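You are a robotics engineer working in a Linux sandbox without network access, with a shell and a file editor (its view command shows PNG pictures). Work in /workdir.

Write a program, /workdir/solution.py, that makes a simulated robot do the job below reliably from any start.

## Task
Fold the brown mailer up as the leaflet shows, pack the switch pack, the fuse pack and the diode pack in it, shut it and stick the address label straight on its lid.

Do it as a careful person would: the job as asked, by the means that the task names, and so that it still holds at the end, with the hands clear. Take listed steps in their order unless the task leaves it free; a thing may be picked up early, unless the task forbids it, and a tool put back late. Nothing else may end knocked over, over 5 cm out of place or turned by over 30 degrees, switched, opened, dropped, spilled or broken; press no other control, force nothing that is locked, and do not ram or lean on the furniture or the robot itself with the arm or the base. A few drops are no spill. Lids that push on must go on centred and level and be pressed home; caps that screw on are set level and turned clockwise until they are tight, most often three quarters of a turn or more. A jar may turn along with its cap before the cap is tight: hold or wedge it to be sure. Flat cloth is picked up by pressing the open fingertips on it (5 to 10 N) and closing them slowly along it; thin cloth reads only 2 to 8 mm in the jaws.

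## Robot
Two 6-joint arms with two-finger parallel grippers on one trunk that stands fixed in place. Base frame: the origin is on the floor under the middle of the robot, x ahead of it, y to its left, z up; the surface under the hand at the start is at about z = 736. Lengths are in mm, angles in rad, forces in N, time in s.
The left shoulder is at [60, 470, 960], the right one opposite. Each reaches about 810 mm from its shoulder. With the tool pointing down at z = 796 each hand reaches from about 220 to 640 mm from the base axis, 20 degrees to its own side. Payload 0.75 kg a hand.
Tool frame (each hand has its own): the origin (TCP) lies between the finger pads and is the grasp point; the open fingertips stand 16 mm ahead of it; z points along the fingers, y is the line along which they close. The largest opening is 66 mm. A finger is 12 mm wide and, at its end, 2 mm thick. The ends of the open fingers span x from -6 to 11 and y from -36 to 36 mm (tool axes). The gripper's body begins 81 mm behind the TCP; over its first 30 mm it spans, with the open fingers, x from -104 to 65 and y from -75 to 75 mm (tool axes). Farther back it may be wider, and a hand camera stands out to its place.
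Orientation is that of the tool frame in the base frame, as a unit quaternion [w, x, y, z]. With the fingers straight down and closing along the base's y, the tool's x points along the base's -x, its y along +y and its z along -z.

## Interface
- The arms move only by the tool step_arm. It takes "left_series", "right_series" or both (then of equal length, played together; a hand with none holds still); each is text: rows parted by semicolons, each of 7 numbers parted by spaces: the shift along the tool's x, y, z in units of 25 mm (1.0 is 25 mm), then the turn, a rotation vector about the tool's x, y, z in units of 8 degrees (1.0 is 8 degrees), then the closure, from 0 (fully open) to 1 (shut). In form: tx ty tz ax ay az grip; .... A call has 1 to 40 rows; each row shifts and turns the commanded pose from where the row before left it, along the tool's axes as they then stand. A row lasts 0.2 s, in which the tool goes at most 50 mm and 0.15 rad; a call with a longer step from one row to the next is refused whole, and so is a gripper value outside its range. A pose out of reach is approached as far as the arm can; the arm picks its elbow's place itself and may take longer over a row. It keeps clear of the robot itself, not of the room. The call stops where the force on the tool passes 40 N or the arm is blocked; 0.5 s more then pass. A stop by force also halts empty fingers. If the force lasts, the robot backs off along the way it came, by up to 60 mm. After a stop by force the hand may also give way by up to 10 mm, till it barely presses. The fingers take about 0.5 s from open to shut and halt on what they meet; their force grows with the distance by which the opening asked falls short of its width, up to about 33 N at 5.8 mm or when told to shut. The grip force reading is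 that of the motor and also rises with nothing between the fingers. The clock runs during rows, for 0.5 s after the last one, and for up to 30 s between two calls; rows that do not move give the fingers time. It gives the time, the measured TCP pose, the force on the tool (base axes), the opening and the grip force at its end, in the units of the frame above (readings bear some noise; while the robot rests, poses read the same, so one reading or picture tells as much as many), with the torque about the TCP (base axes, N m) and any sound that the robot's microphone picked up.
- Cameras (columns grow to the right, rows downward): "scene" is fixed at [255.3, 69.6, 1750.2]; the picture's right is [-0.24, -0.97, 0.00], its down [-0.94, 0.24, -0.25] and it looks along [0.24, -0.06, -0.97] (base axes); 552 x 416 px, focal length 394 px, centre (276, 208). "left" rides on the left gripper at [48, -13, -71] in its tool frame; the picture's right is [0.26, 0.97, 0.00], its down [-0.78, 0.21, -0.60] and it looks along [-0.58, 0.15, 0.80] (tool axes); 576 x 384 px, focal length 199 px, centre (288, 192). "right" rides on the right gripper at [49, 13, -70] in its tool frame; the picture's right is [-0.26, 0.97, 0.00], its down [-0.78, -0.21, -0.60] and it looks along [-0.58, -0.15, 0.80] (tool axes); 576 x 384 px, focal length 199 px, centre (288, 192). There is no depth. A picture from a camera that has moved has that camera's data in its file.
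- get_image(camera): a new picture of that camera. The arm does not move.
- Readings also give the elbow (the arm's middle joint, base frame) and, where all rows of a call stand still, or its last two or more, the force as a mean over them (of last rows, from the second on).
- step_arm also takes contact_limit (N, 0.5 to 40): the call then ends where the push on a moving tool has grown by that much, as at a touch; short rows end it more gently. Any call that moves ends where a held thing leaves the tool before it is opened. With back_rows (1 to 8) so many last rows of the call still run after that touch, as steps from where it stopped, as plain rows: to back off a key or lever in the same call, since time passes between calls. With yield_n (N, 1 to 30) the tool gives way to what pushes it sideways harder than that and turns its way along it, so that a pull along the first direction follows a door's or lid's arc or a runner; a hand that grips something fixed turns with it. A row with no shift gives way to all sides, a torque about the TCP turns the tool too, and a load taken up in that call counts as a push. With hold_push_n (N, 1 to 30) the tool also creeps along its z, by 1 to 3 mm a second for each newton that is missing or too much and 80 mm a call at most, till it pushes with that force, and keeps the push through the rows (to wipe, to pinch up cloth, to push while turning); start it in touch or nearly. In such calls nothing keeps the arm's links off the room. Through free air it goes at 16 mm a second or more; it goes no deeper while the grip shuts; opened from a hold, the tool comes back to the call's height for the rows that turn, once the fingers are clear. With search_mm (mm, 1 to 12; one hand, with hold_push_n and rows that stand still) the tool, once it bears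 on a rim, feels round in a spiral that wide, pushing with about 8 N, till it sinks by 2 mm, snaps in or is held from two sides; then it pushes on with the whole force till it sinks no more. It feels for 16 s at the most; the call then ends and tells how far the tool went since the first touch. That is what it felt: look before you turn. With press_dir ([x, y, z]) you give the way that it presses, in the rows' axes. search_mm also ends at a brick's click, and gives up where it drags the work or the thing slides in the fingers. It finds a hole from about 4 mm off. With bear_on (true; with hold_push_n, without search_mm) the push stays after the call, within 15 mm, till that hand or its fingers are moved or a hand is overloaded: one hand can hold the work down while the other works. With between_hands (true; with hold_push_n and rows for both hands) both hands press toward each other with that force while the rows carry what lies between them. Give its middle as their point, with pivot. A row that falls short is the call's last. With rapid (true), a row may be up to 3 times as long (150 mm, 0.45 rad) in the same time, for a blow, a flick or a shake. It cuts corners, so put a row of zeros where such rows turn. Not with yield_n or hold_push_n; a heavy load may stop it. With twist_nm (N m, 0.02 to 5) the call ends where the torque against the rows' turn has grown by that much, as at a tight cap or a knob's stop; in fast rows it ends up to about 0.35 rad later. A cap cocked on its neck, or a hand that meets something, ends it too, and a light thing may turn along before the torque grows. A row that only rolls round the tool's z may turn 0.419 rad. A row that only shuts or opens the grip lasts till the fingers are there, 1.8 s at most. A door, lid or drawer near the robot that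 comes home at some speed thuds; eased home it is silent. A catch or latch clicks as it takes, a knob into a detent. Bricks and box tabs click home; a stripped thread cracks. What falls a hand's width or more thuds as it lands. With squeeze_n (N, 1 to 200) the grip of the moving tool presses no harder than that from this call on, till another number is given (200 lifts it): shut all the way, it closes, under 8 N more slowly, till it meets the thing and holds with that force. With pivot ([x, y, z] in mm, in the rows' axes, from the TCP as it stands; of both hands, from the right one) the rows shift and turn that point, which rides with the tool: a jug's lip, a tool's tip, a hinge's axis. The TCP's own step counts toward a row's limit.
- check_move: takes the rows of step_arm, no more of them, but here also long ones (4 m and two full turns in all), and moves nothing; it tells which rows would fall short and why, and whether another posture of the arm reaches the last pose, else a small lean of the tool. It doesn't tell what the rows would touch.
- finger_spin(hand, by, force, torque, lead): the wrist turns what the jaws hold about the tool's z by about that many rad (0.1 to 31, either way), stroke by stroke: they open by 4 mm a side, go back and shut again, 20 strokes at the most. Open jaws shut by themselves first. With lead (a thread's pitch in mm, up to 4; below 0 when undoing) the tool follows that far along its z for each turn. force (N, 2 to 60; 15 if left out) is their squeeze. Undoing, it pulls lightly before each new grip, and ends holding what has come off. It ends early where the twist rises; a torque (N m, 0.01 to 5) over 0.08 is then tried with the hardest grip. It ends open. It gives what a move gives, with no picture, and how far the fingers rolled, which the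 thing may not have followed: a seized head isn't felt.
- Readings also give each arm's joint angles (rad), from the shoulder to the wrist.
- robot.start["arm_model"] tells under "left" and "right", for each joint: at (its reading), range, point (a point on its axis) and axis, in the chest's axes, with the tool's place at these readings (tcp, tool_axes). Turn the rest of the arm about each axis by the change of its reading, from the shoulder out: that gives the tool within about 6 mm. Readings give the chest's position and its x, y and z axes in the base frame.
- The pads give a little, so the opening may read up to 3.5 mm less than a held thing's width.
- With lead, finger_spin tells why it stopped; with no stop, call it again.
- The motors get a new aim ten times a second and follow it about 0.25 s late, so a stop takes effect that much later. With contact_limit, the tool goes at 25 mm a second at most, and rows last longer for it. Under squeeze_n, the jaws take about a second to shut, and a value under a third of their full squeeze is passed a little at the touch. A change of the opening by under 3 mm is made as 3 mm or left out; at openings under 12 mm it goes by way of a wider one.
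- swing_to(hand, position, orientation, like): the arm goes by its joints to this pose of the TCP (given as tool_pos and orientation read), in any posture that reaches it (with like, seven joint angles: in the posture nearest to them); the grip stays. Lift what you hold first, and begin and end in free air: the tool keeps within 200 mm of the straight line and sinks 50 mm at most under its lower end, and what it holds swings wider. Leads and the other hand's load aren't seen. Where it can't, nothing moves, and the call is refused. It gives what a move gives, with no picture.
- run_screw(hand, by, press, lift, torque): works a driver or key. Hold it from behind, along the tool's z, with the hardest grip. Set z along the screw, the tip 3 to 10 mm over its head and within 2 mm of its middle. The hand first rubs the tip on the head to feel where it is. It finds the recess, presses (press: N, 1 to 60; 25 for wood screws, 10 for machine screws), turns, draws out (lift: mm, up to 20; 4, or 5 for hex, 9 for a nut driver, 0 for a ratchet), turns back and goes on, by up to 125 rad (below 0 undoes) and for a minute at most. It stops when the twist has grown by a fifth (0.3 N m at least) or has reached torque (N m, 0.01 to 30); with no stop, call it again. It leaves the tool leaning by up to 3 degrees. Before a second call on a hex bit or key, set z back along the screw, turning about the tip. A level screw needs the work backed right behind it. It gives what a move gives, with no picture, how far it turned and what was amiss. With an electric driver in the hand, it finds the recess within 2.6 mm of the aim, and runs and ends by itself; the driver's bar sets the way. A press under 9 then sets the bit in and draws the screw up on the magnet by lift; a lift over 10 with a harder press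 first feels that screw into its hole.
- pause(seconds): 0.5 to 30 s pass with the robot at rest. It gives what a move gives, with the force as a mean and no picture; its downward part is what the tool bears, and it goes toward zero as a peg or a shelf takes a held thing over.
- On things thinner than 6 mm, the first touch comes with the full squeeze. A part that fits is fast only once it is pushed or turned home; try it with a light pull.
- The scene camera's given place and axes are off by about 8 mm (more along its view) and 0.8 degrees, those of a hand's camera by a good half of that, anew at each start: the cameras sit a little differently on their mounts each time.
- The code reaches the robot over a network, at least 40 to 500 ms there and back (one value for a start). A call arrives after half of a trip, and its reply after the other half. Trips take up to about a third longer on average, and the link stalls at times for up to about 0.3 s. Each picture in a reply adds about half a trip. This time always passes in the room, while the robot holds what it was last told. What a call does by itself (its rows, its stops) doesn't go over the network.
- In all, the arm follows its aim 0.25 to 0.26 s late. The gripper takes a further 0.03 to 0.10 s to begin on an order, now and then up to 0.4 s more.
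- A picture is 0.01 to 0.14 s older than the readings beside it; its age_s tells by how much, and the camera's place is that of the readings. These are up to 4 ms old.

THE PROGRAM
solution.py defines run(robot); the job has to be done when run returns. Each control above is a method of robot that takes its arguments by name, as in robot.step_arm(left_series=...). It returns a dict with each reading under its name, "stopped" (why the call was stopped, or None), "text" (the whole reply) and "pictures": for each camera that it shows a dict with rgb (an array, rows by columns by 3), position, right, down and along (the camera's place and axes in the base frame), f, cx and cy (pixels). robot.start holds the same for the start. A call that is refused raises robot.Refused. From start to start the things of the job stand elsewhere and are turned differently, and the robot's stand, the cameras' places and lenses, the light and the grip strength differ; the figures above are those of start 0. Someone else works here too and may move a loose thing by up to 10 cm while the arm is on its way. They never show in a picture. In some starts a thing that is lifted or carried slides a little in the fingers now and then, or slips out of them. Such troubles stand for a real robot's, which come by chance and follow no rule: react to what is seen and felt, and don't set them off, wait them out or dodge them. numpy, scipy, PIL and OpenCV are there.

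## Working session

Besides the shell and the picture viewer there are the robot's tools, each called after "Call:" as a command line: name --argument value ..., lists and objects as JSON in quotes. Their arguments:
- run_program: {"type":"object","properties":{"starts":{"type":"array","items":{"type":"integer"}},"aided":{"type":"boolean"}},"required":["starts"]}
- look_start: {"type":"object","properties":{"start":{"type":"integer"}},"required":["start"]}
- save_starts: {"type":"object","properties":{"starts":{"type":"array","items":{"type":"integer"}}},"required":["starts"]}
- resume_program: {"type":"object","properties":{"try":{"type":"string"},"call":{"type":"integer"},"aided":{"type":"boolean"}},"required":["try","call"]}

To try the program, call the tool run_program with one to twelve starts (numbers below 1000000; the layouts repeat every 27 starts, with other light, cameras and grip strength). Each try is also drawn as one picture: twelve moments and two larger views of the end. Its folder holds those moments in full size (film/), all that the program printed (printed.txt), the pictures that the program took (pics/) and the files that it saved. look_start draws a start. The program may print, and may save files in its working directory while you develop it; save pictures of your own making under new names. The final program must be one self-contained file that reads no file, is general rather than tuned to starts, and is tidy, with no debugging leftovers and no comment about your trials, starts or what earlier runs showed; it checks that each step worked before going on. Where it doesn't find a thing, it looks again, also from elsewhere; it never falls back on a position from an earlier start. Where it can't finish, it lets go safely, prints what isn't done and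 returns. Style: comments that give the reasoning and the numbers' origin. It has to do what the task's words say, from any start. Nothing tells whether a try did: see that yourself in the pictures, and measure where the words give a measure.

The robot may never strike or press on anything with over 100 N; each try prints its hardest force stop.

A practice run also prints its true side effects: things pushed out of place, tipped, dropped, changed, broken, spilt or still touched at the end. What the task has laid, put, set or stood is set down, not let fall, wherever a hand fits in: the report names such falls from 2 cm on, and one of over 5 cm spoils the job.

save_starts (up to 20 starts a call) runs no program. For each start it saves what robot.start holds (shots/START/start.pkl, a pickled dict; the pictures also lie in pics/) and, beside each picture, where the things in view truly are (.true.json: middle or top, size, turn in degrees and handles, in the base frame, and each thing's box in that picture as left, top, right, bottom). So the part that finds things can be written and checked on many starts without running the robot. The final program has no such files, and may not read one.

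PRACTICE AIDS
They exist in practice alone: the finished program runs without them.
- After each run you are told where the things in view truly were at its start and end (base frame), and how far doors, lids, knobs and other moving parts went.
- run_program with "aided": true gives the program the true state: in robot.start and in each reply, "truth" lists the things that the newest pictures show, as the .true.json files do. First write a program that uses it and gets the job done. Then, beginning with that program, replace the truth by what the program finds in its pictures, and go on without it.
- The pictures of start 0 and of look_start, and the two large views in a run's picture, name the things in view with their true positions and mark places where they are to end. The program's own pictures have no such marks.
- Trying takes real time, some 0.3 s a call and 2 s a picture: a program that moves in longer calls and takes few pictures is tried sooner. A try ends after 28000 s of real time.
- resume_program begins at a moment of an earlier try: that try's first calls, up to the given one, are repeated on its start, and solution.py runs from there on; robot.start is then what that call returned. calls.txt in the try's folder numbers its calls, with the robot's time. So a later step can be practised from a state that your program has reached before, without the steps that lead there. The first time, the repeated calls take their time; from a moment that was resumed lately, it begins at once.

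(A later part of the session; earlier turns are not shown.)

```bash
cd /workdir/dev && cat > pk2.py <<'E'
"""pk2.py runs: packs in the mailer's true frame whenever they change"""
import sys,glob; sys.path[:0]=['/workdir']
from lib import *; from lp import entries
for run in sys.argv[1:]:
    E=entries(run); last={}; o=[]
    for n,e in E.items():
        T={x['name']:x for x in e.get('truth') or []}
        m=T.get('brown mailer')
        if not m: continue
        P=inverse(lying(*m['centre'],m['yaw']))
        if 5<m.get('tilt',0) and last: o.append(f"{n}:TILT{m['tilt']:.0f}")
        for name in PACKS:
            if name in T:
                p=apply(P,T[name]['centre'])
                if abs(p[0])<75 and abs(p[1])<50 and p[2]<14 and norm(p-last.get(name,np.full(3,99)))>3: last[name]=p; o.append(f"{n}:{name[0]}{p[0]:.0f},{p[1]:.0f}")
    print(run,*o[-12:])
E
python3 pk2.py $(cd ../runs; ls -d 145_* 143_*) | cut -c1-220; ls ../runs/145_start160/pics | tail -70 | grep png | tr '\n' ' '
```

```text
143_start109 481:s-32,5 482:s-30,5 497:f4,5 523:s-42,6 523:f-5,5 523:d40,2
143_start111 455:s-34,5 456:s-29,6 471:s-38,7 471:f4,3 511:f-2,5 511:d40,3
143_start113 518:s-31,4 535:s-37,4 535:f5,3 551:f-4,4 551:d39,9 558:s-41,5 624:f-4,0
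143_start114 554:s-34,4 585:f6,4 617:s-32,6 635:s-44,7 635:f-5,6 635:d37,2
143_start117 581:s-31,3 637:s-37,3 637:f7,5 658:f-2,4 658:d37,7 739:s-40,-3 739:f-3,1
143_start118 499:s-34,7 500:s-31,8 554:f5,7 582:d45,5 583:s-43,9 583:f-6,7 583:d41,4 678:s-43,5 678:f-6,4
143_start119
143_start120 547:s-33,1 565:f5,5 617:s-41,1 617:f-5,4 617:d39,4 690:f-2,4 700:s-43,-7 700:f-3,-2 700:d38,-0 732:s-40,-5
143_start121 503:s-30,5 536:s-37,6 536:f6,4 552:s-44,8 552:f-5,6 552:d39,7
143_start122 567:s-31,5 590:s-38,5 590:f6,6 611:f0,8 611:d39,2 620:s-39,8 690:f-1,5
143_start124 511:s-32,4 522:s-30,3
143_start126 517:s-31,6 518:s-31,5 533:s-36,6 533:f5,2 552:f1,4 552:d40,-1 640:f2,1 640:d40,-4
145_start135 681:s-32,4 682:s-31,4 698:s-37,3 698:f7,2 726:s-39,8 726:f-2,4 726:d42,8 798:s-39,3 798:f-1,-1 798:d42,5
145_start137 496:s-30,-1 511:s-38,-1 511:f6,4 527:s-41,1 527:f-5,5 527:d41,3
145_start139 612:s-32,2 613:s-29,1 629:s-32,2 629:f4,3 645:d39,3 731:s-32,-2 731:f3,-1 731:d38,-0
145_start142 488:s-32,5 504:f4,2 520:s-42,5 520:f-3,3 520:d41,-1 593:s-43,1 593:f-3,-2
145_start143 500:s-31,5 520:f5,2 535:s-42,5 535:f-5,3 535:d37,3 610:s-41,1 610:f-5,-0 610:d37,0
145_start150 620:s-31,5 621:s-31,4 638:f3,0 663:s-42,6 663:f-4,2 663:d39,3 735:s-42,2 735:d40,-0 756:f-3,-1
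145_start152 487:s-31,4 505:f6,2 532:s-47,5 532:f-4,3 532:d40,1
145_start154 703:s-32,2 720:f5,4 741:s-41,2 741:f-1,4 741:d39,5 825:s-41,-1 838:f-1,1
145_start155 1030:TILT179 1031:TILT179 1032:TILT179 1033:TILT179 1034:TILT179 1035:TILT179 1036:TILT179 1037:TILT179 1038:TILT179 1039:TILT179 1040:TILT179 1041:TILT179
145_start156 487:s-29,8 503:s-37,9 503:f4,3 527:f-2,1 527:d40,6 586:s-39,6 596:s-39,2 596:f-2,-3 596:d40,1
145_start159 534:s-30,6 565:s-39,8 565:f2,4 595:s-48,8 595:f-7,5 595:d39,3 699:s-47,4 720:f-8,2
145_start160 634:s-29,3 655:f7,-2 675:s-52,11 675:f-3,0 675:d39,5 764:s-51,5 764:f-4,-3 785:d39,1
827_right.png 829_scene.png 832_scene.png 833_left.png 834_right.png 836_scene.png 837_right.png 847_scene.png 850_scene.png 851_left.png 852_right.png 854_scene.png 855_right.png 865_scene.png 868_scene.png 869_left.png 870_right.png 872_scene.png 873_right.png 884_scene.png 887_scene.png 888_left.png 889_right.png 891_scene.png 892_right.png 901_scene.png 904_scene.png 905_left.png 906_right.png 908_scene.png 909_right.png 919_scene.png 922_scene.png 923_left.png 924_right.png 
```

```bash
cd /workdir/dev && cat > pk3.py <<'E'
"""pk3.py run first last: all packs in the mailer's true frame at each call"""
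import sys,glob; sys.path[:0]=['/workdir']
from lib import *; from lp import entries
from pk import tip
a=ARGS
E
cat > pk3.py <<'E'
"""pk3.py run first last: all packs in the mailer's true frame at each call"""
import sys,glob; sys.path[:0]=['/workdir']
from lib import *; from lp import entries
a=sys.argv[1:]; sys.argv[1:]=[]
from pk import tip,I
for run,f,l in zip(a[::3],a[1::3],a[2::3]):
    E=entries(run); P=None; print(run)
    for n,e in E.items():
        T={x['name']:x for x in e.get('truth') or []}; m=T.get('brown mailer')
        if m: P=inverse(lying(*m['centre'],m['yaw'])); yaw=m['yaw']
        if int(f)<=n<=int(l) and e['call']=='step_arm':
            arm=min(('left','right'),key=lambda k:norm(apply(P,tip(e,k))))
            print(n,arm[0],I(apply(P,tip(e,arm))),f"w{e[arm+'_gripper_width']:.0f} fz{e[arm+'_wrist_force'][2]:.0f}",*[f"{k[0]}{I(apply(P,T[k]['centre']))}/{wrap(T[k]['yaw']-yaw-90,180):.0f}/{T[k].get('tilt',0):.0f}" for k in PACKS if k in T])
E
python3 pk3.py 145_start160 672 676 145_start152 529 533 145_start159 592 596 145_start143 532 536; grep -n -A22 '^def hand_balls' ../src/*.py | cut -d- -f3- | cut -c1-200; grep -n 'FINGER_TAPER =\|^TIP' ../src/*.py
```

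```text
145_start160
672 r 30,0,94 w35 fz1 s-29,3,9/1/0 f7,-2,9/1/0 d31,-11,97/0/14
673 r 40,16,30 w35 fz4 s-29,3,9/1/0 f7,-2,9/1/0 d41,4,34/0/13
674 r 41,16,19 w35 fz7 s-29,3,9/1/0 f7,-2,9/1/0 d43,5,22/0/13
675 r 31,-2,103 w66 fz-7 s-52,11,9/-7/0 f-3,0,9/-1/0 d39,5,9/-5/0
145_start152
529 l 42,20,36 w35 fz2 s-31,4,10/0/0 f6,2,10/0/0 d42,1,34/0/13
530 l 44,21,32 w35 fz2 s-31,4,10/0/0 f6,2,10/0/0 d44,2,31/0/14
531 l 43,21,21 w35 fz6 s-31,4,10/0/0 f5,2,10/0/0 d43,2,19/0/14
532 l 31,3,111 w66 fz-7 s-47,5,10/-1/0 f-4,3,10/-1/0 d40,1,10/-1/0
145_start159
592 l 38,16,34 w35 fz-6 s-39,8,9/-5/0 f2,4,9/0/0 d41,3,34/-1/13
593 l 39,17,33 w35 fz-6 s-39,8,9/-5/0 f2,4,9/0/0 d42,3,33/0/13
594 l 40,17,16 w35 fz4 s-39,8,9/-5/0 f2,4,9/1/0 d43,4,16/-1/14
595 l 27,-1,102 w66 fz-7 s-48,8,9/3/0 f-7,5,9/-2/0 d39,3,9/-1/0
145_start143
532 l 33,0,94 w35 fz0 s-31,5,9/1/0 f5,2,9/1/0 d33,-17,93/0/14
533 l 44,17,33 w35 fz4 s-31,5,9/1/0 f5,2,9/1/0 d44,1,32/0/13
534 l 44,19,19 w35 fz4 s-31,5,9/1/0 f5,2,9/1/0 d44,3,19/0/13
535 l 32,2,107 w66 fz-4 s-42,5,9/1/0 f-5,3,9/1/0 d37,3,9/-1/0
../src/30_kinematics.py:83:def hand_balls(gap, which=slice(None)):
    return SHUT_HAND[which] + np.multiply.outer(gap, OPENING[which])


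def moved_balls(pose, balls):
    centres = balls[..., :3] @ np.swapaxes(pose[..., :3, :3], -1, -2) + pose[..., None, :3, 3]
    return np.concatenate([centres, np.broadcast_to(balls[..., 3:], centres.shape[:-1] + (1,))], -1)


FOREARM_BALLS = np.array([(0, 0, z, 40) for z in (0, 60, 120, 180, 240)], float)


def balls_apart(a, b):
    """The least gap between two sets of balls."""
    gaps = norm(a[..., :, None, :3] - b[..., None, :, :3]) - a[..., :, None, 3] - b[..., None, :, 3]
    return gaps.min((-1, -2))
../src/30_kinematics.py:18:TIP_Z, TIP_X = 15.5, (-1.0, 8.5)
../src/30_kinematics.py:19:TIP = np.array([np.mean(TIP_X), 0.0, TIP_Z])
../src/30_kinematics.py:20:FINGER_TAPER = 0.38  # how much thicker a finger gets per mm from its tip
../src/55_strokes.py:11:TIPPING = 28.0  # lifting the front wall by that much leaves room for a fingertip under the sides
```

```bash
cd /workdir && grep -n -A26 '^def spot_closely' src/50_room.py | cut -d- -f2- ; grep -A24 '^def pair_up' src/58_planning.py; sed -n 1,40p src/60_bench.py
```

```text
53:def spot_closely(view, name, ground, guess, spread=25.0, turns=24):
    """The same for a thing whose pose is roughly known; it need not lie level."""
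    score, view = 0.0, copy.copy(view)
    for spread, yaws, cell in ((spread, range(-turns, turns + 1, 4), 2.0), (3.0, np.arange(-4, 4.1, 0.5), 0.7)):
        eye, view.pose = view.pose, inverse(guess) @ view.pose
        score, found = spot(view, name, ground, np.zeros(3), spread, yaws, cell)
        guess, view.pose = guess @ found, eye
    return score, guess


def fit_label(view, pose):
    """Fit the label's outline against the card.  That tells its turn to about half a degree, and how it droops."""
    corners = rectangle_corners(LABEL)
    points = np.linspace(corners, np.roll(corners, -1, 0), 24)[2:-2].reshape(-1, 3)
    along = np.cross(Z, np.trunc(points / (*np.divide(LABEL, 2), 1)))
    steps, drift = np.arange(-2, 2.1, 0.25), np.zeros(6)
    stiffness = np.diag(0.15 / np.r_[np.radians([3, 3, 30]), 30, 30, 1]) ** 2  # px of noise over the doubts
    for _ in range(4):
        point = apply(pose, points)
        pixel, normal, slope = view.edges(point, rotate(pose, along))
        blue = sample(view.rgb[..., 2], pixel[:, None] + normal[:, None] * steps[:, None])
        fall = np.maximum(-np.gradient(blue, axis=1), 1e-4) ** 3
        on_card = sample(view.warmth, pixel + 3 * normal) > 0.45
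        if on_card.mean() < 0.4:
            break
        offset = (fall @ steps / fall.sum(1))[on_card]
        # The white is overexposed, which pushes all edges outward alike.
def pair_up(arms, task, costs, stations):
    """The cheapest ways that keep the arms clear of each other at all these stations.  Gives the cost and the parts."""
    strokes = task.strokes
    # A little chance in the short list keeps it from being all of one kind.
    ways = [cheapest(c + np.random.default_rng(0).uniform(0, 3, len(c)), 100) for c in costs]
    if not all(map(len, ways)):
        return np.inf, None
    if len(strokes) == 1:
        return costs[0].min(), [Part(arms[0], strokes[0], costs[0].argmin())]
    total = (costs[0][ways[0], None] + costs[1][ways[1]]
             + task.mismatch(strokes[0].ways.spot[ways[0], None], strokes[1].ways.spot[ways[1]]))
    first, second = ([swept_balls(*part, station).astype(np.float32) for station in stations]
                     for part in zip(arms, strokes, ways))
    best = (np.inf, None)
    for k, row in enumerate(total):
        worth = np.flatnonzero(row < best[0])
        if len(worth):
            apart = np.min([balls_apart(a[k], b[worth]) for a, b in zip(first, second)], 0)
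            row = row[worth] + np.where(apart > 10, 4 * np.maximum((35 - apart) / 25, 0) ** 2, np.inf)
            if row.min() < best[0]:
                best = (row.min(), list(map(Part, arms, strokes, (ways[0][k], ways[1][worth[row.argmin()]]))))
    return best


def has_room(room, task, stations, limit):
# ---------------------------------------------------------------------------
# The bench: knowing where things are, and getting about among them
# ---------------------------------------------------------------------------

# How large the errors in Arm.set_errors are expected to be, from the robot's description.
ERROR_SIZES = np.repeat([0.03, 0.03, 0.008, 4.0, 0.005, 3.0], 3)
# An arm's joint readings, its camera's pose in the blank's frame, and the weights of that pose's errors.
Sighting = namedtuple('Sighting', 'arm reading camera weight')


class Bench:
    def __init__(self, robot):
        self.rig = Rig(robot)
        self.random = np.random.default_rng(0)
        self.mailer = self.room = None
        self.things = {}  # the poses of the label and the packs, as long as they lie about
        self.wanted = None  # the one of them that is being fetched
        self.cleared = False  # whether the packs have been moved out of the blank's way
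        self.delivered = set()
        self.label = None  # the label's pose in the mailer's frame, once it lies on the lid
        self.latched = set()  # the sides whose tabs have clicked home

    @property
    def shape(self):
        """The mailer in its own frame.  Slight bends spring back, so what seems to lie almost flat does lie flat."""
        angles = self.mailer.angles
        return Mailer(angles={raised: angles[raised] for name in NAMES if abs(angles[name]) > 9 for raised in carried_by(name)})

    # Getting about

    def clearance(self, arm, joints, gap, other_balls):
        """By posture, the arm's gaps to the mailer, the table, the other things, the other arm and the trunk."""
        balls = arm.balls(joints, gap)
        return np.stack([(self.mailer.distance(balls[..., :3]) - balls[..., 3]).min(-1),
                         (balls[..., 2] - balls[..., 3]).min(-1) - self.rig.table_z, self.room.clearance(balls),
                         balls_apart(balls, other_balls), 3 * trunk_gap(arm.shoulder, arm.tool(joints))], -1)

    def route(self, arm, goal, gap, other_balls, wanted=30.0):
        """A path to the goal that keeps clear of everything, or None.  The fingers move in the middle of it.
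        Detours lift the arm at the shoulder near either end and, failing that, stray at random."""
```

```bash
cd /workdir && cp -r src /tmp/src_145 && python3 - <<'E'
exec(open('dev/ed.py').read())
sub('65','''        self.rig.move(self.path(worker, [key._replace(tool=found @ key.tool) for key in keys[3:]]))
        for holder in holders:
            self.lift_off(holder.arm, gap=holder.stroke.keys[0].gap)
''','''        *keys, last = (key._replace(tool=found @ key.tool) for key in keys[3:])
        # A fingertip may stick in a crease.  If the stroke ends by pressing, it holds the mailer down for the holder.
        stays = keys[-1].push.any()
        self.rig.move(self.path(worker, keys if stays else [*keys, last]))
        for holder in holders:
            self.lift_off(holder.arm, gap=holder.stroke.keys[0].gap)
        if stays:
            self.rig.move(self.path(worker, [last]))
''')
sub('75',"'fuse pack': (14, 2, 8), 'diode pack': (41, 37, 8)}","'fuse pack': (14, -1, 8), 'diode pack': (41, 39, 8)}\nWING_GAP = 66  # the lid's wings come down no nearer to the middle than this")
sub('75','''def stick_label(''','''def nudge_pack(pose, by):
    """Slide a pack toward the middle of the box, by a fingertip on its trailing half: there it cannot roll it over."""
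    inward = -np.sign(pose[0, 3]) * X

    def keys_for(shape, ways):
        on = Key(touching(ways.axes, 1, 0, ways.spot, -Z), 0, shape, speed=12, push=-7 * Z, wait=0.2)
        slid = on._replace(tool=shift(by * inward) @ on.tool, push=on.push + 3 * inward, wait=0.6)
        return [backed_off(on, 45, 45), backed_off(on, 0, 6), on, slid, backed_off(slid, 0, 8), backed_off(slid, 45, 45)]

    ways = all_ways([pose[:3, 3] - 8 * inward], ALL_ROUND[::2], (60, 70, 80), ALL_ROUND[::3])
    return Task([Stroke(TRAY, ways, keys_for)])


def stick_label(''')
sub('80','''    def lay_label(self):''','''    def centre_packs(self):
        """A pack that has been pushed near a side wall would stop the lid's wing there."""
        for name in PACKS:
            pose = inverse(self.mailer.pose) @ self.find(name)
            if name in self.things:
                return self.delivered.remove(name)
            excess = abs(apply(pose, rectangle_corners(PACKS[name]))[:, 0]).max() - WING_GAP
            if excess > 0:
                self.perform(self.engage(nudge_pack(pose, excess + 6)))
                return self.look(*self.rig.arms)
        self.centred = True

    def lay_label(self):''')
sub('60','''        self.delivered = set()
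''','''        self.delivered = set()
        self.centred = False  # whether the packs have been seen to leave room for the lid's wings
''')
sub('90','''def lid_steps():''','''def lid_steps(reopened):''')
sub('90',"""    yield Step('crease the tuck flap', crease_tuck, {'tuck': 45}, past({'tuck': 38, 'lid': 68}))""",
"""    rest = 75 if reopened else 45
    yield Step('crease the tuck flap', crease_tuck, {'tuck': rest}, past({'tuck': 0.8 * rest, 'lid': 68}))""")
sub('90',"""*map(self.packing, PACK_PLACES), *lid_steps(),
""","""*map(self.packing, PACK_PLACES),
                 Step('centre the packs', None, {}, lambda shape: self.centred or self.tries['centre the packs'] > 3,
                      self.centre_packs),
                 *lid_steps(self.tries['open the lid again'] > 0),
""")
sub('dev/hooks.py',"b.label=None; b.latched","b.centred=False; b.label=None; b.latched")
sub('dev/hooks.py',"Job.lay_label=lay;","""def centre(b,f=Job.centre_packs):
    save(b,''); k=SPY.n; INFO[:]=[]
    try: f(b)
    finally: log('DELIVER',k,'centre',*INFO)
Job.centre_packs=centre
Job.lay_label=lay;""")
E
cat > dev/x_shut.py <<'E'
def main(robot):
    b=begin(robot,Job); b.centred=SPY.n>700 and '160' not in os.getcwd()
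    if '139' in os.getcwd(): fine('perform',4)
    if '160' in os.getcwd():
        for _ in range(3):
            if not b.centred: b.centre_packs()
        return
    global TRIES
    TRIES=3
    b.lay_label=lambda:1/0
    b.work()
E
grep SAVED runs/145_start160/log.txt | awk '$1>660&&$1<700{printf $1" "}'; ./go.sh x_shut 145_start160/state_677 145_start139/state_749 145_start155/state_951
```

```text
671 677 694 Traceback (most recent call last):
  File "<stdin>", line 57, in <module>
  File "<string>", line 4, in sub
AssertionError: ('/workdir/dev/hooks.py', 'Job.lay_label=lay;', 0)
```

```bash
cd /workdir && python3 - <<'E'
exec(open('dev/ed.py').read())
sub('dev/aid.py',"Job.lay_label=lay;","""def centre(b,f=Job.centre_packs):
    save(b,''); k=SPY.n; INFO[:]=[]
    try: f(b)
    finally: log('DELIVER',k,'centre',*INFO)
Job.centre_packs=centre
Job.lay_label=lay;""")
E
./go.sh x_shut 145_start160/state_677 145_start139/state_749 145_start155/state_951; cat dev/mock.py | head -40 | cut -c1-200
```

```text
677 1382s DELIVER 677 centre seen[-32, 4]/-90 [-51,4,12]/89/0 seen[-1, 4]/-90 [-2,-1,12]/-85/0 seen[39, 4]/-90 [40,7,12]/-89/0
"""dry run of solution.py from a saved state, without physics or pictures: python3 dev/mock.py [state]"""
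import sys,os,gzip,pickle; sys.path.insert(0,os.environ.get('SOLDIR','/workdir'))
os.makedirs('/tmp/mock',exist_ok=True); os.chdir('/tmp/mock')
import solution as S, numpy as np
f=sys.argv[1] if len(sys.argv)>1 else open('/workdir/dev/resume.txt').read().split()[0]
st=pickle.load(gzip.open(f'/workdir/runs/{f}.gz' if '/' in f else f'/workdir/mock/{f}.gz'))
d='/tmp/mock/'+f.replace('/','_'); os.makedirs(d,exist_ok=True); os.chdir(d)
os.environ['STATE']=f
class R:
    start=st['arms'][0]['reply']; Refused=KeyError
def move(self,*paths,**k):
    for p in paths:
        if p.rows:
            for r in p.rows: p.arm.command(r)
    S.SPY.t+=.2*max([len(p.rows) for p in paths],default=0)+1; S.SPY.n+=1; self.clicks+=1
S.Rig.move=move; S.Rig.settle=lambda *a,**k:None; S.Rig.pause=lambda *a:None; S.Arm.joints=lambda s:s.q
def look(s,*a,guesses=(),**k):
    if guesses: s.mailer=guesses[0]
    s.room.put_packs(s.things,s.wanted); return 1
S.Bench.look=look; S.Rig.view=lambda *a:None; S.fit_label=lambda v,p:p; S.spot_closely=lambda v,n,c,g,*a,**k:(1,g); S.Arm.reading=lambda s,k:np.array(s.gap+8*(s.gap>0) if 'grip' in k else [0,0,0.]); S
try: S.run(R)
except SystemExit: pass
print(open('log.txt').read(),end='')
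import resource; open('log.txt','a').write(f'MEM {resource.getrusage(0).ru_maxrss//1000}\n') if 'DONE' in open('log.txt').read() else 0
```

Call:
resume_program --try "145_start139" --call 749 --aided true

```text
start 139: the program crashed; ended at 1439 s after 0 calls; force stops 0; side effects: none; picture: runs/146_start139/film.png
truly, at the start (base frame, mm): brown mailer middle [489.0, -13.0, 748.0], turned -41.0 degrees; switch pack middle [248.0, 195.0, 754.0], turned 121.0 degrees; brown mailer inside top [492.0, -10.0, 749.0], turned -41.0 degrees; fuse pack middle [587.0, 286.0, 754.0], turned -130.0 degrees; diode pack middle [346.0, 277.0, 754.0], turned -25.0 degrees; address label middle [461.0, 338.0, 822.0], turned -44.0 degrees; brown mailer left front ear middle [358.0, -8.0, 748.0], turned to -0.0 degrees (shut 90.0, open 0.0); brown mailer left wall top middle [376.0, 85.0, 748.0], turned to -0.0 degrees (shut 90.0, open 0.0); brown mailer left inner wall middle [350.0, 107.0, 748.0], turned to -0.0 degrees (shut 90.0, open 0.0); brown mailer left outer wall middle [402.0, 62.0, 748.0], turned to -0.0 degrees (shut 90.0, open 0.0); label feeder middle [503.0, 381.0, 784.0], turned -44.0 degrees; brown mailer front wall middle [435.0, -76.0, 748.0], turned to 0.0 degrees (shut 90.0, open 0.0); brown mailer left back ear middle [465.0, 116.0, 748.0], turned to 0.0 degrees (shut 90.0, open 0.0); brown mailer left lid wing middle [524.0, 174.0, 748.0], turned to 0.0 degrees (shut 90.0, open 0.0); brown mailer back wall middle [544.0, 50.0, 748.0], turned to -0.0 degrees (shut 90.0, open 0.0); brown mailer right front ear middle [514.0, -141.0, 748.0], turned to -0.0 degrees (shut 90.0, open 0.0)
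truly, at the end (base frame, mm): brown mailer middle [491.0, 38.0, 748.0], turned -60.0 degrees; switch pack middle [473.0, 65.0, 757.0], turned 29.0 degrees; brown mailer inside top [494.0, 40.0, 749.0], turned -60.0 degrees; fuse pack middle [492.0, 35.0, 757.0], turned -152.0 degrees; diode pack middle [510.0, 5.0, 757.0], turned -152.0 degrees; address label middle [461.0, 338.0, 822.0], turned -44.0 degrees; brown mailer right lid wing middle [547.0, -14.0, 858.0], turned to 87.7 degrees (shut 90.0, open 0.0); brown mailer right wall top middle [532.0, -31.0, 811.0], turned to 85.2 degrees (shut 90.0, open 0.0); brown mailer tuck flap middle [508.0, 48.0, 930.0], turned to 39.5 degrees (shut 90.0, open 0.0); brown mailer right front ear middle [506.0, -46.0, 778.0], turned to 89.4 degrees (shut 90.0, open 0.0); brown mailer right outer wall middle [533.0, -34.0, 780.0], turned to 89.6 degrees (shut 90.0, open 0.0); brown mailer right inner wall middle [530.0, -28.0, 781.0], turned to 94.1 degrees (shut 90.0, open 0.0); brown mailer left lid wing middle [474.0, 110.0, 858.0], turned to 91.6 degrees (shut 90.0, open 0.0); brown mailer lid middle [530.0, 60.0, 861.0], turned to 4.8 degrees (shut 90.0, open 0.0); brown mailer right back ear middle [556.0, -17.0, 777.0], turned to 89.5 degrees (shut 90.0, open 0.0); brown mailer front wall middle [446.0, 12.0, 779.0], turned to 89.5 degrees (shut 90.0, open 0.0)
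truly, parts that move: brown mailer left front ear turns from 90 (shut) to 0 (open) degrees: -0 at the start, -3.2 to 123.5 on the way, 89.4 at the end; brown mailer left wall top turns from 90 (shut) to 0 (open) degrees: -0 at the start, -0.1 to 145.8 on the way, 94.9 at the end; brown mailer left inner wall turns from 90 (shut) to 0 (open) degrees: -0 at the start, -0 to 94 on the way, 84.5 at the end; brown mailer left outer wall turns from 90 (shut) to 0 (open) degrees: -0 at the start, -0 to 90.4 on the way, 89.6 at the end; brown mailer front wall turns from 90 (shut) to 0 (open) degrees: 0 at the start, -0.5 to 137.1 on the way, 89.5 at the end; brown mailer left back ear turns from 90 (shut) to 0 (open) degrees: 0 at the start, -0.9 to 145.5 on the way, 89.5 at the end; brown mailer left lid wing turns from 90 (shut) to 0 (open) degrees: 0 at the start, -2.5 to 160.9 on the way, 91.6 at the end; brown mailer back wall turns from 90 (shut) to 0 (open) degrees: -0 at the start, -0 to 139.7 on the way, 91.1 at the end
test
```

Call:
resume_program --try "145_start160" --call 677 --aided true

```text
start 160: the program crashed; ended at 1441 s after 45 calls; force stops 0; side effects: none; picture: runs/147_start160/film.png
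truly, at the start (base frame, mm): brown mailer middle [262.0, -189.0, 740.0], turned -125.0 degrees; switch pack middle [292.0, 118.0, 746.0], turned 124.0 degrees; brown mailer inside top [265.0, -191.0, 741.0], turned -125.0 degrees; fuse pack middle [269.0, 33.0, 746.0], turned -149.0 degrees; diode pack middle [483.0, -74.0, 746.0], turned 64.0 degrees; address label middle [424.0, 85.0, 814.0], turned -111.0 degrees; label feeder middle [480.0, 63.0, 776.0], turned -111.0 degrees; brown mailer left inner wall middle [367.0, -39.0, 740.0], turned to -0.0 degrees (shut 90.0, open 0.0); brown mailer back wall middle [330.0, -237.0, 740.0], turned to -0.0 degrees (shut 90.0, open 0.0); brown mailer left back ear middle [387.0, -152.0, 740.0], turned to 0.0 degrees (shut 90.0, open 0.0); brown mailer lid middle [396.0, -284.0, 740.0], turned to -0.0 degrees (shut 90.0, open 0.0); brown mailer left lid wing middle [451.0, -206.0, 740.0], turned to 0.0 degrees (shut 90.0, open 0.0); brown mailer left wall top middle [348.0, -66.0, 740.0], turned to -0.0 degrees (shut 90.0, open 0.0); brown mailer left front ear middle [254.0, -58.0, 740.0], turned to -0.0 degrees (shut 90.0, open 0.0); brown mailer left outer wall middle [328.0, -95.0, 740.0], turned to -0.0 degrees (shut 90.0, open 0.0); brown mailer right back ear middle [270.0, -320.0, 740.0], turned to 0.0 degrees (shut 90.0, open 0.0)
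truly, at the end (base frame, mm): brown mailer middle [320.0, -163.0, 740.0], turned 124.0 degrees; switch pack middle [341.0, -211.0, 749.0], turned -152.0 degrees; fuse pack middle [322.0, -166.0, 749.0], turned -146.0 degrees; diode pack middle [294.0, -133.0, 749.0], turned -151.0 degrees; address label middle [424.0, 85.0, 814.0], turned -111.0 degrees; brown mailer left wall top middle [365.0, -229.0, 803.0], turned to 89.3 degrees (shut 90.0, open 0.0); brown mailer left lid wing middle [330.0, -271.0, 853.0], turned to -0.1 degrees (shut 90.0, open 0.0); brown mailer lid middle [277.0, -192.0, 853.0], turned to -0.0 degrees (shut 90.0, open 0.0); brown mailer left inner wall middle [363.0, -226.0, 772.0], turned to 90.1 degrees (shut 90.0, open 0.0); brown mailer left front ear middle [389.0, -213.0, 770.0], turned to 89.4 degrees (shut 90.0, open 0.0); brown mailer left outer wall middle [367.0, -232.0, 771.0], turned to 89.6 degrees (shut 90.0, open 0.0); brown mailer front wall middle [363.0, -134.0, 771.0], turned to 89.4 degrees (shut 90.0, open 0.0); brown mailer tuck flap middle [276.0, -193.0, 930.0], turned to 0.0 degrees (shut 90.0, open 0.0); brown mailer back wall middle [277.0, -192.0, 771.0], turned to 89.4 degrees (shut 90.0, open 0.0); brown mailer right wall top middle [275.0, -96.0, 803.0], turned to 87.0 degrees (shut 90.0, open 0.0); brown mailer right inner wall middle [278.0, -100.0, 772.0], turned to 92.3 degrees (shut 90.0, open 0.0)
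truly, parts that move: brown mailer left inner wall turns from 90 (shut) to 0 (open) degrees: -0 at the start, -0 to 92.6 on the way, 90.1 at the end; brown mailer back wall turns from 90 (shut) to 0 (open) degrees: -0 at the start, -0 to 140.4 on the way, 89.4 at the end; brown mailer left back ear turns from 90 (shut) to 0 (open) degrees: 0 at the start, -1 to 144.6 on the way, 89.4 at the end; brown mailer lid turns from 90 (shut) to 0 (open) degrees: -0 at the start, -0 to 10.6 on the way, -0 at the end; brown mailer left lid wing turns from 90 (shut) to 0 (open) degrees: 0 at the start, -2.5 to 0.1 on the way, -0.1 at the end; brown mailer left wall top turns from 90 (shut) to 0 (open) degrees: -0 at the start, -0.1 to 139 on the way, 89.3 at the end; brown mailer left front ear turns from 90 (shut) to 0 (open) degrees: -0 at the start, -3.1 to 121.8 on the way, 89.4 at the end; brown mailer left outer wall turns from 90 (shut) to 0 (open) degrees: -0 at the start, -0 to 90.4 on the way, 89.6 at the end
test
```

```bash
cd /workdir; W=600 ./j.sh 146; W=300 ./j.sh 147
```

```text
== 146_start139
749 1439s save:2920 < fold:3013 < work:2838 < main:3053 < run:2981 AttributeError("Can't get local object 'main.<locals>.<lambda>'")
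== 147_start160
677 centre seen[-51, 2]/90 [-51,4,12]/89/0 @685
694 centre seen[-50, 10]/85 [-49,12,12]/84/0 @699
708 centre seen[-51, 9]/84 [-49,11,12]/84/0 @713
```

```bash
cd /workdir && sed -i 's/b.lay_label=lambda:1\/0/Job.lay_label=lambda b:1\/0/' dev/x_shut.py && N=5 ./go.sh x_shut 145_start139/state_749 145_start160/state_677 145_start155/state_951; cd dev; python3 tr4.py 147_start160 685 720 | cut -c1-120; grep engage ../runs/147_start160/log.txt
```

```text
750 1440s engage L@[-30,214,0] az120 el0 r270 f0 R@[82,-15,66] az-30 el43 r135 f0
763 1473s FOLD 749 shut lid @750 > 
763 1473s <lambda>:3052 < work:2836 < main:3053 < run:2981 ZeroDivisionError('division by zero')
686 M2,1,3/1/0 r -44,-4,102 e-2,1,-3 f-4,9,2 w0
687 M2,1,3/1/0 r -62,3,26 e-1,-2,-1 f2,-3,4 w0
688 M2,1,3/1/0 r -62,5,26 e0,-1,-1 f2,-8,-8 w0
689 M2,1,3/1/0 r -62,6,22 e0,0,0 f-1,3,11 w0
690 M2,1,3/1/0 r -62,6,22 e0,0,0 f-2,3,5 w0
691 M17,3,3/1/0 r -32,-5,106 e-1,0,0 f-2,0,-7 w0
697 M2,2,3/0/0 r -49,-8,102 e-2,0,-2 f-3,15,0 w0
700 M2,1,3/0/0 r -49,-7,101 e-1,1,-3 f1,-3,-6 w0
701 M2,1,3/0/0 r -60,10,27 e-2,-2,1 f2,-4,3 w0
702 M2,1,3/0/0 r -60,11,26 e-1,0,1 f-4,12,3 w0
703 M2,1,3/0/0 r -60,13,19 e-2,2,0 f-3,9,9 w0
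704 M2,1,3/0/0 r -60,13,19 e-2,2,0 f-3,10,9 w0
705 M17,2,3/0/0 r -36,-8,104 e-1,1,1 f0,1,-7 w0
711 M2,2,3/-0/0 r -49,-8,104 e0,1,0 f-4,11,2 w0
714 M2,2,3/-0/0 r -48,-9,103 e0,0,-1 f-4,15,1 w0
715 M2,2,3/-0/0 r -59,9,27 e0,-2,1 f1,-3,4 w0
716 M2,2,3/-0/0 r -59,9,27 e0,-1,1 f0,-4,4 w0
717 M2,2,3/-0/0 r -59,9,19 e0,-1,0 f0,-2,6 w0
718 M2,2,3/-0/0 r -59,9,19 e0,-1,0 f0,5,8 w0
719 M19,11,3/7/0 r -35,-10,104 e-1,-1,0 f-1,1,-7 w0
685 1390s engage R@[-59,2,19] az-30 el60 r315 f0
699 1410s engage R@[-58,10,19] az-60 el60 r90 f0
713 1427s engage R@[-59,9,19] az-60 el60 r90 f0
```

Call:
resume_program --try "145_start139" --call 749 --aided true

```text
start 139: the program crashed; ended at 1697 s after 136 calls; force stops 0; side effects: none; picture: runs/148_start139/film.png
truly, at the start (base frame, mm): brown mailer middle [489.0, -13.0, 748.0], turned -41.0 degrees; switch pack middle [248.0, 195.0, 754.0], turned 121.0 degrees; brown mailer inside top [492.0, -10.0, 749.0], turned -41.0 degrees; fuse pack middle [587.0, 286.0, 754.0], turned -130.0 degrees; diode pack middle [346.0, 277.0, 754.0], turned -25.0 degrees; address label middle [461.0, 338.0, 822.0], turned -44.0 degrees; brown mailer left front ear middle [358.0, -8.0, 748.0], turned to -0.0 degrees (shut 90.0, open 0.0); brown mailer left wall top middle [376.0, 85.0, 748.0], turned to -0.0 degrees (shut 90.0, open 0.0); brown mailer left inner wall middle [350.0, 107.0, 748.0], turned to -0.0 degrees (shut 90.0, open 0.0); brown mailer left outer wall middle [402.0, 62.0, 748.0], turned to -0.0 degrees (shut 90.0, open 0.0); label feeder middle [503.0, 381.0, 784.0], turned -44.0 degrees; brown mailer front wall middle [435.0, -76.0, 748.0], turned to 0.0 degrees (shut 90.0, open 0.0); brown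 mailer left back ear middle [465.0, 116.0, 748.0], turned to 0.0 degrees (shut 90.0, open 0.0); brown mailer left lid wing middle [524.0, 174.0, 748.0], turned to 0.0 degrees (shut 90.0, open 0.0); brown mailer back wall middle [544.0, 50.0, 748.0], turned to -0.0 degrees (shut 90.0, open 0.0); brown mailer right front ear middle [514.0, -141.0, 748.0], turned to -0.0 degrees (shut 90.0, open 0.0)
truly, at the end (base frame, mm): brown mailer middle [477.0, 52.0, 748.0], turned -66.0 degrees; switch pack middle [464.0, 83.0, 757.0], turned 21.0 degrees; fuse pack middle [480.0, 50.0, 757.0], turned -160.0 degrees; diode pack middle [493.0, 17.0, 757.0], turned -158.0 degrees; address label middle [461.0, 338.0, 822.0], turned -44.0 degrees; brown mailer tuck flap middle [427.0, 30.0, 865.0], turned to 51.3 degrees (shut 90.0, open 0.0); brown mailer left lid wing middle [446.0, 117.0, 823.0], turned to 91.5 degrees (shut 90.0, open 0.0); brown mailer lid middle [488.0, 57.0, 842.0], turned to 52.2 degrees (shut 90.0, open 0.0); brown mailer left wall top middle [444.0, 126.0, 811.0], turned to 94.9 degrees (shut 90.0, open 0.0); brown mailer right lid wing middle [505.0, -15.0, 823.0], turned to 88.2 degrees (shut 90.0, open 0.0); brown mailer right wall top middle [510.0, -21.0, 811.0], turned to 94.9 degrees (shut 90.0, open 0.0); brown mailer left inner wall middle [446.0, 122.0, 780.0], turned to 84.5 degrees (shut 90.0, open 0.0); brown mailer left outer wall middle [443.0, 129.0, 780.0], turned to 89.6 degrees (shut 90.0, open 0.0); brown mailer front wall middle [430.0, 31.0, 779.0], turned to 90.6 degrees (shut 90.0, open 0.0); brown mailer right outer wall middle [511.0, -24.0, 780.0], turned to 89.6 degrees (shut 90.0, open 0.0); brown mailer back wall middle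 [524.0, 73.0, 780.0], turned to 90.0 degrees (shut 90.0, open 0.0)
truly, parts that move: brown mailer left front ear turns from 90 (shut) to 0 (open) degrees: -0 at the start, -0 to -0 on the way, -0 at the end; brown mailer left wall top turns from 90 (shut) to 0 (open) degrees: -0 at the start, -0 to 94.9 on the way, 94.9 at the end; brown mailer left inner wall turns from 90 (shut) to 0 (open) degrees: -0 at the start, -0 to 84.5 on the way, 84.5 at the end; brown mailer left outer wall turns from 90 (shut) to 0 (open) degrees: -0 at the start, -0 to 89.6 on the way, 89.6 at the end; brown mailer front wall turns from 90 (shut) to 0 (open) degrees: 0 at the start, 0 to 90.9 on the way, 90.6 at the end; brown mailer left back ear turns from 90 (shut) to 0 (open) degrees: 0 at the start, 0 to 0 on the way, 0 at the end; brown mailer left lid wing turns from 90 (shut) to 0 (open) degrees: 0 at the start, 0 to 91.6 on the way, 91.5 at the end; brown mailer back wall turns from 90 (shut) to 0 (open) degrees: -0 at the start, -0 to 91.2 on the way, 90 at the end
test
```

```bash
cd /workdir; W=600 ./j.sh 148
```

```text
== 148_start139
749 shut lid @753 > lid52 Rt95 Ri84
774 1476s SETBACK it has not worked.
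782 open lid again ERR786[tuck-11] @786 > tuck51
806 1544s SETBACK it has not worked.
813 open lid again @817 > 
844 1611s SETBACK it has not worked.
851 open lid again @856 > 
878 1680s SETBACK it has not worked.
885 1697s count:2848 < work:2834 < main:3053 < run:2981 GiveUp('3 tries to open the lid again have failed')
```

```bash
cd /workdir && python3 - <<'E'
exec(open('dev/ed.py').read())
sub('dev/hooks.py',"f=getattr(Handler,name)\n    def g(b","f=getattr(Job,name)\n    def g(b")
sub('dev/hooks.py',"setattr(Handler,name,g)","setattr(Job,name,g)")
sub('75','''def nudge_pack(pose, by):''','''def nudge_pack(pose, by):''')
sub('75','''    return Task([Stroke(TRAY, ways, keys_for)])
''','''    return Task([Stroke(TRAY, ways, keys_for), holding_front(TRAY, 'right' if pose[0, 3] > 0 else 'left', slope=89)])
''')
E
cat > dev/x_shut.py <<'E'
def main(robot):
    b=begin(robot,Job); b.centred=SPY.n>700 and '160' not in os.getcwd()
    if '160' in os.getcwd():
        for _ in range(3):
            if not b.centred: b.centre_packs()
        return
    fine('perform',3)
    b.fold(b.steps_left()[0],[])
E
N=5 ./go.sh x_shut 145_start139/state_749 145_start160/state_677 145_start155/state_951; cd dev; python3 tr4.py 148_start139 796 803 | cut -c1-120; grep engage ../runs/148_start139/log.txt; cat tr4.py | cut -c1-250
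```

```text
750 1440s engage L@[-30,214,0] az120 el0 r270 f0 R@[82,-15,66] az-30 el43 r135 f0
763 1473s FOLD 749 shut lid @750 > 
796 M-1,-3,2/-1/0 l 7,-79,80 e0,-1,-1 f-12,-4,4 w0 r 75,-16,70 e-1,-3,0 f-3,8,8 w0
797 M-1,-3,2/-1/0 l 8,-68,113 e1,0,3 f0,-1,-6 w0 r 75,-16,70 e-1,-3,0 f-1,9,7 w0 lid54 tuck56
798 M-1,-3,2/-1/0 l 7,-4,171 e15,37,-16 f16,6,-1 w0 r 75,-16,70 e-1,-3,0 f-2,8,8 w0 lid52 tuck51
799 M-1,-3,2/-1/0 l -8,-40,189 e-1,2,2 f15,4,-3 w0 r 75,-16,70 e-1,-3,0 f-2,8,7 w0
800 M-1,-3,2/-1/0 l -8,-40,189 e-1,2,2 f15,3,-2 w0 r 88,-23,116 e0,1,8 f-3,16,-5 w0
801 M-1,-3,2/-1/0 l -66,-89,237 e0,0,1 f13,0,-1 w66 r 88,-23,116 e0,0,8 f-4,17,-6 w0
802 M-1,-3,2/-1/0 l -66,-89,237 e0,0,1 f14,0,0 w66
803 M-1,-3,2/-1/0 l -66,-89,237 e0,0,1 f14,1,0 w66 r 74,-51,241 e1,-1,-1 f-1,2,4 w66
753 1441s engage L@[-30,214,0] az120 el0 r270 f0 R@[82,-15,66] az-30 el43 r135 f0
786 1505s engage L@[0,271,3] az-150 el55 r135 f-15 R@[82,-15,66] az-30 el43 r135 f0
817 1570s engage L@[0,271,3] az-150 el55 r225 f-15 R@[82,-36,66] az-30 el54 r135 f0
856 1641s engage L@[30,271,3] az-150 el55 r90 f-15 R@[82,-15,66] az-30 el43 r135 f0
"""tr4.py run first last : both fingertips in the TRUE mailer frame (yaw only), forces, widths, changed angles"""
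import sys,pickle; sys.path.insert(0,'/workdir'); from solution import *
h=open(f'/workdir/runs/{sys.argv[1]}/log.pkl','rb'); a,b=map(int,sys.argv[2:4]); old={}
while True:
    try: e=pickle.load(h)
    except EOFError: break
    if not a<=e['n']<=b or e['call']=='get_image': continue
    m,A=e['true']; P=e['mailer'][0]; T=lying(*m['centre'][:2],P[2,3],m['yaw']); o=[]
    for n in ('left','right'):
        sent,q,sense,push,zero,trim,foot,mount=e['cmd'][n]
        rep=pose_of(Rotation.from_quat(np.roll(e[n+'_orientation'],-1)).as_matrix(),e[n+'_tool_pos'])
        tool=foot@forward(SHOULDER[n],backward(SHOULDER[n],rep)+zero); want=foot@forward(SHOULDER[n],q)
        I=lambda v:','.join('%d'%round(x) for x in v)
        if norm(apply(inverse(P)@tool,TIP))<300: o.append(f"{n[0]} {I(apply(inverse(P)@tool,TIP))} e{I(rotate(inverse(P),apply(tool,TIP)-apply(want,TIP)))} f{I(rotate(inverse(P),e[n+'_wrist_force']))} w{e[n+'_gripper_width']:.0f}")
    D=inverse(P)@T
    print(e['n'],f"M{I(D[:2,3])},{m['centre'][2]-P[2,3]:.0f}/{yaw_of(D):.0f}/{m['tilt']:.0f}",*o,*[f'{SHORT[k]}{v:.0f}' for k,v in A.items() if old and abs(v-old[k])>1.5]); old=ATraceback (most recent call last):
  File "<stdin>", line 2, in <module>
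  File "<string>", line 4, in sub
AssertionError: ('/workdir/dev/hooks.py', 'f=getattr(Handler,name)\n    def g(b', 0)
```

Call:
resume_program --try "145_start139" --call 749 --aided true

```text
start 139: the program crashed; ended at 1474 s after 25 calls; force stops 0; side effects: none; picture: runs/149_start139/film.png
truly, at the start (base frame, mm): brown mailer middle [489.0, -13.0, 748.0], turned -41.0 degrees; switch pack middle [248.0, 195.0, 754.0], turned 121.0 degrees; brown mailer inside top [492.0, -10.0, 749.0], turned -41.0 degrees; fuse pack middle [587.0, 286.0, 754.0], turned -130.0 degrees; diode pack middle [346.0, 277.0, 754.0], turned -25.0 degrees; address label middle [461.0, 338.0, 822.0], turned -44.0 degrees; brown mailer left front ear middle [358.0, -8.0, 748.0], turned to -0.0 degrees (shut 90.0, open 0.0); brown mailer left wall top middle [376.0, 85.0, 748.0], turned to -0.0 degrees (shut 90.0, open 0.0); brown mailer left inner wall middle [350.0, 107.0, 748.0], turned to -0.0 degrees (shut 90.0, open 0.0); brown mailer left outer wall middle [402.0, 62.0, 748.0], turned to -0.0 degrees (shut 90.0, open 0.0); label feeder middle [503.0, 381.0, 784.0], turned -44.0 degrees; brown mailer front wall middle [435.0, -76.0, 748.0], turned to 0.0 degrees (shut 90.0, open 0.0); brown mailer left back ear middle [465.0, 116.0, 748.0], turned to 0.0 degrees (shut 90.0, open 0.0); brown mailer left lid wing middle [524.0, 174.0, 748.0], turned to 0.0 degrees (shut 90.0, open 0.0); brown mailer back wall middle [544.0, 50.0, 748.0], turned to -0.0 degrees (shut 90.0, open 0.0); brown mailer right front ear middle [514.0, -141.0, 748.0], turned to -0.0 degrees (shut 90.0, open 0.0)
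truly, at the end (base frame, mm): brown mailer middle [475.0, 52.0, 748.0], turned -64.0 degrees; fuse pack middle [475.0, 49.0, 757.0], turned -156.0 degrees; diode pack middle [491.0, 18.0, 757.0], turned -156.0 degrees; address label middle [461.0, 338.0, 822.0], turned -44.0 degrees; brown mailer lid middle [484.0, 57.0, 840.0], turned to 52.6 degrees (shut 90.0, open 0.0); brown mailer tuck flap middle [423.0, 27.0, 866.0], turned to 44.0 degrees (shut 90.0, open 0.0); brown mailer left lid wing middle [440.0, 115.0, 822.0], turned to 91.6 degrees (shut 90.0, open 0.0); brown mailer left wall top middle [440.0, 124.0, 811.0], turned to 94.9 degrees (shut 90.0, open 0.0); brown mailer right lid wing middle [503.0, -15.0, 822.0], turned to 88.2 degrees (shut 90.0, open 0.0); brown mailer right wall top middle [510.0, -20.0, 811.0], turned to 94.8 degrees (shut 90.0, open 0.0); brown mailer left inner wall middle [441.0, 121.0, 780.0], turned to 84.5 degrees (shut 90.0, open 0.0); brown mailer left outer wall middle [438.0, 127.0, 780.0], turned to 89.6 degrees (shut 90.0, open 0.0); brown mailer back wall middle [520.0, 75.0, 780.0], turned to 91.2 degrees (shut 90.0, open 0.0); brown mailer front wall middle [429.0, 30.0, 779.0], turned to 91.1 degrees (shut 90.0, open 0.0); brown mailer right outer wall middle [511.0, -23.0, 780.0], turned to 89.6 degrees (shut 90.0, open 0.0); label feeder middle [503.0, 381.0, 784.0], turned -44.0 degrees
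truly, parts that move: brown mailer left front ear turns from 90 (shut) to 0 (open) degrees: -0 at the start, -0 to -0 on the way, -0 at the end; brown mailer left wall top turns from 90 (shut) to 0 (open) degrees: -0 at the start, -0 to 94.9 on the way, 94.9 at the end; brown mailer left inner wall turns from 90 (shut) to 0 (open) degrees: -0 at the start, -0 to 84.5 on the way, 84.5 at the end; brown mailer left outer wall turns from 90 (shut) to 0 (open) degrees: -0 at the start, -0 to 89.6 on the way, 89.6 at the end; brown mailer front wall turns from 90 (shut) to 0 (open) degrees: 0 at the start, 0 to 91.2 on the way, 91.1 at the end; brown mailer left back ear turns from 90 (shut) to 0 (open) degrees: 0 at the start, 0 to 89.5 on the way, 89.5 at the end; brown mailer left lid wing turns from 90 (shut) to 0 (open) degrees: 0 at the start, 0 to 91.6 on the way, 91.6 at the end; brown mailer back wall turns from 90 (shut) to 0 (open) degrees: -0 at the start, -0 to 91.2 on the way, 91.2 at the end
test
```

Call:
resume_program --try "145_start160" --call 677 --aided true

```text
start 160: the program crashed; ended at 1440 s after 44 calls; force stops 0; side effects: none; picture: runs/150_start160/film.png
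truly, at the start (base frame, mm): brown mailer middle [262.0, -189.0, 740.0], turned -125.0 degrees; switch pack middle [292.0, 118.0, 746.0], turned 124.0 degrees; brown mailer inside top [265.0, -191.0, 741.0], turned -125.0 degrees; fuse pack middle [269.0, 33.0, 746.0], turned -149.0 degrees; diode pack middle [483.0, -74.0, 746.0], turned 64.0 degrees; address label middle [424.0, 85.0, 814.0], turned -111.0 degrees; label feeder middle [480.0, 63.0, 776.0], turned -111.0 degrees; brown mailer left inner wall middle [367.0, -39.0, 740.0], turned to -0.0 degrees (shut 90.0, open 0.0); brown mailer back wall middle [330.0, -237.0, 740.0], turned to -0.0 degrees (shut 90.0, open 0.0); brown mailer left back ear middle [387.0, -152.0, 740.0], turned to 0.0 degrees (shut 90.0, open 0.0); brown mailer lid middle [396.0, -284.0, 740.0], turned to -0.0 degrees (shut 90.0, open 0.0); brown mailer left lid wing middle [451.0, -206.0, 740.0], turned to 0.0 degrees (shut 90.0, open 0.0); brown mailer left wall top middle [348.0, -66.0, 740.0], turned to -0.0 degrees (shut 90.0, open 0.0); brown mailer left front ear middle [254.0, -58.0, 740.0], turned to -0.0 degrees (shut 90.0, open 0.0); brown mailer left outer wall middle [328.0, -95.0, 740.0], turned to -0.0 degrees (shut 90.0, open 0.0); brown mailer right back ear middle [270.0, -320.0, 740.0], turned to 0.0 degrees (shut 90.0, open 0.0)
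truly, at the end (base frame, mm): brown mailer middle [321.0, -168.0, 740.0], turned 124.0 degrees; switch pack middle [341.0, -216.0, 749.0], turned -152.0 degrees; fuse pack middle [322.0, -171.0, 749.0], turned -147.0 degrees; diode pack middle [295.0, -138.0, 749.0], turned -151.0 degrees; address label middle [424.0, 85.0, 814.0], turned -111.0 degrees; brown mailer left wall top middle [366.0, -235.0, 803.0], turned to 89.3 degrees (shut 90.0, open 0.0); brown mailer lid middle [277.0, -197.0, 853.0], turned to -0.0 degrees (shut 90.0, open 0.0); brown mailer left lid wing middle [330.0, -276.0, 853.0], turned to -0.1 degrees (shut 90.0, open 0.0); brown mailer left inner wall middle [364.0, -231.0, 772.0], turned to 90.1 degrees (shut 90.0, open 0.0); brown mailer left outer wall middle [367.0, -237.0, 771.0], turned to 89.6 degrees (shut 90.0, open 0.0); brown mailer left front ear middle [390.0, -218.0, 770.0], turned to 89.4 degrees (shut 90.0, open 0.0); brown mailer front wall middle [364.0, -139.0, 771.0], turned to 89.4 degrees (shut 90.0, open 0.0); brown mailer tuck flap middle [277.0, -198.0, 930.0], turned to 0.0 degrees (shut 90.0, open 0.0); brown mailer back wall middle [278.0, -197.0, 771.0], turned to 89.4 degrees (shut 90.0, open 0.0); brown mailer right wall top middle [277.0, -101.0, 803.0], turned to 87.0 degrees (shut 90.0, open 0.0); brown mailer right inner wall middle [279.0, -104.0, 772.0], turned to 92.3 degrees (shut 90.0, open 0.0)
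truly, parts that move: brown mailer left inner wall turns from 90 (shut) to 0 (open) degrees: -0 at the start, -0 to 90.1 on the way, 90.1 at the end; brown mailer back wall turns from 90 (shut) to 0 (open) degrees: -0 at the start, -0 to 89.4 on the way, 89.4 at the end; brown mailer left back ear turns from 90 (shut) to 0 (open) degrees: 0 at the start, 0 to 89.4 on the way, 89.4 at the end; brown mailer lid turns from 90 (shut) to 0 (open) degrees: -0 at the start, -0 to -0 on the way, -0 at the end; brown mailer left lid wing turns from 90 (shut) to 0 (open) degrees: 0 at the start, -0.1 to 0 on the way, -0.1 at the end; brown mailer left wall top turns from 90 (shut) to 0 (open) degrees: -0 at the start, -0 to 89.3 on the way, 89.3 at the end; brown mailer left front ear turns from 90 (shut) to 0 (open) degrees: -0 at the start, -0 to 89.4 on the way, 89.4 at the end; brown mailer left outer wall turns from 90 (shut) to 0 (open) degrees: -0 at the start, -0 to 89.6 on the way, 89.6 at the end
test
```

```bash
cd /workdir; W=600 ./j.sh 149; W=300 ./j.sh 150; cd dev; python3 tr4.py 149_start139 772 815 | cut -c1-120 | sed 's/ r .* w0//'
```

```text
== 149_start139
749 shut lid @753 > lid53 Rt95 Ri84
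774 1473s fold:2822 < fold:3014 < main:3050 < run:2981 Setback('it has not worked')
== 150_start160
677 centre seen[-51, 2]/90 [-51,4,12]/89/0 @685
694 centre seen[-51, 9]/84 [-49,11,12]/83/0 @699
708 centre seen[-51, 11]/84 [-49,12,12]/84/0 @713
```

```bash
cd /workdir && python3 - <<'E'
exec(open('dev/ed.py').read())
sub('dev/aid.py',"f=getattr(Handler,name)\n    def g(b","f=getattr(Job,name)\n    def g(b")
sub('dev/aid.py',"setattr(Handler,name,g)","setattr(Job,name,g)")
sub('75','''    return Task([Stroke(TRAY, ways, keys_for)])
''','''    return Task([Stroke(TRAY, ways, keys_for), holding_front(TRAY, 'right' if pose[0, 3] > 0 else 'left', slope=89)])
''')
E
cat > /tmp/t.py <<'E'
def main(robot):
    b=begin(robot,Job)
    for x in (-51,50): b.perform(b.engage(nudge_pack(lying(x,3,19,90),12)))
E
cp /tmp/t.py dev/x_t.py; N=8 ./go.sh x_t 145_start160/state_677; N=2 ./go.sh x_shut 145_start139/state_749 145_start160/state_677 145_start155/state_951
```

```text
677 1382s arrange:2026 < engage:2001 < g:2943 < main:3045 < run:2981 Setback('there is no place on the table where the arms can do this')
750 1440s engage L@[-30,214,0] az120 el0 r270 f0 R@[82,-15,66] az-30 el43 r135 f0
763 1473s FOLD 749 shut lid @750 > 
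```

```bash
cd /workdir && python3 - <<'E'
exec(open('dev/ed.py').read())
sub('75',"holding_front(TRAY, 'right' if pose[0, 3] > 0 else 'left', slope=89)","holding_top(TRAY)")
E
N=8 ./go.sh x_t 145_start160/state_677; N=2 ./go.sh x_shut 145_start139/state_749 145_start160/state_677 145_start155/state_951
```

```text
677 1382s arrange:2026 < engage:2001 < g:2943 < main:3045 < run:2981 Setback('there is no place on the table where the arms can do this')
750 1440s engage L@[-30,214,0] az120 el0 r270 f0 R@[82,-15,66] az-30 el43 r135 f0
763 1473s FOLD 749 shut lid @750 > 
```

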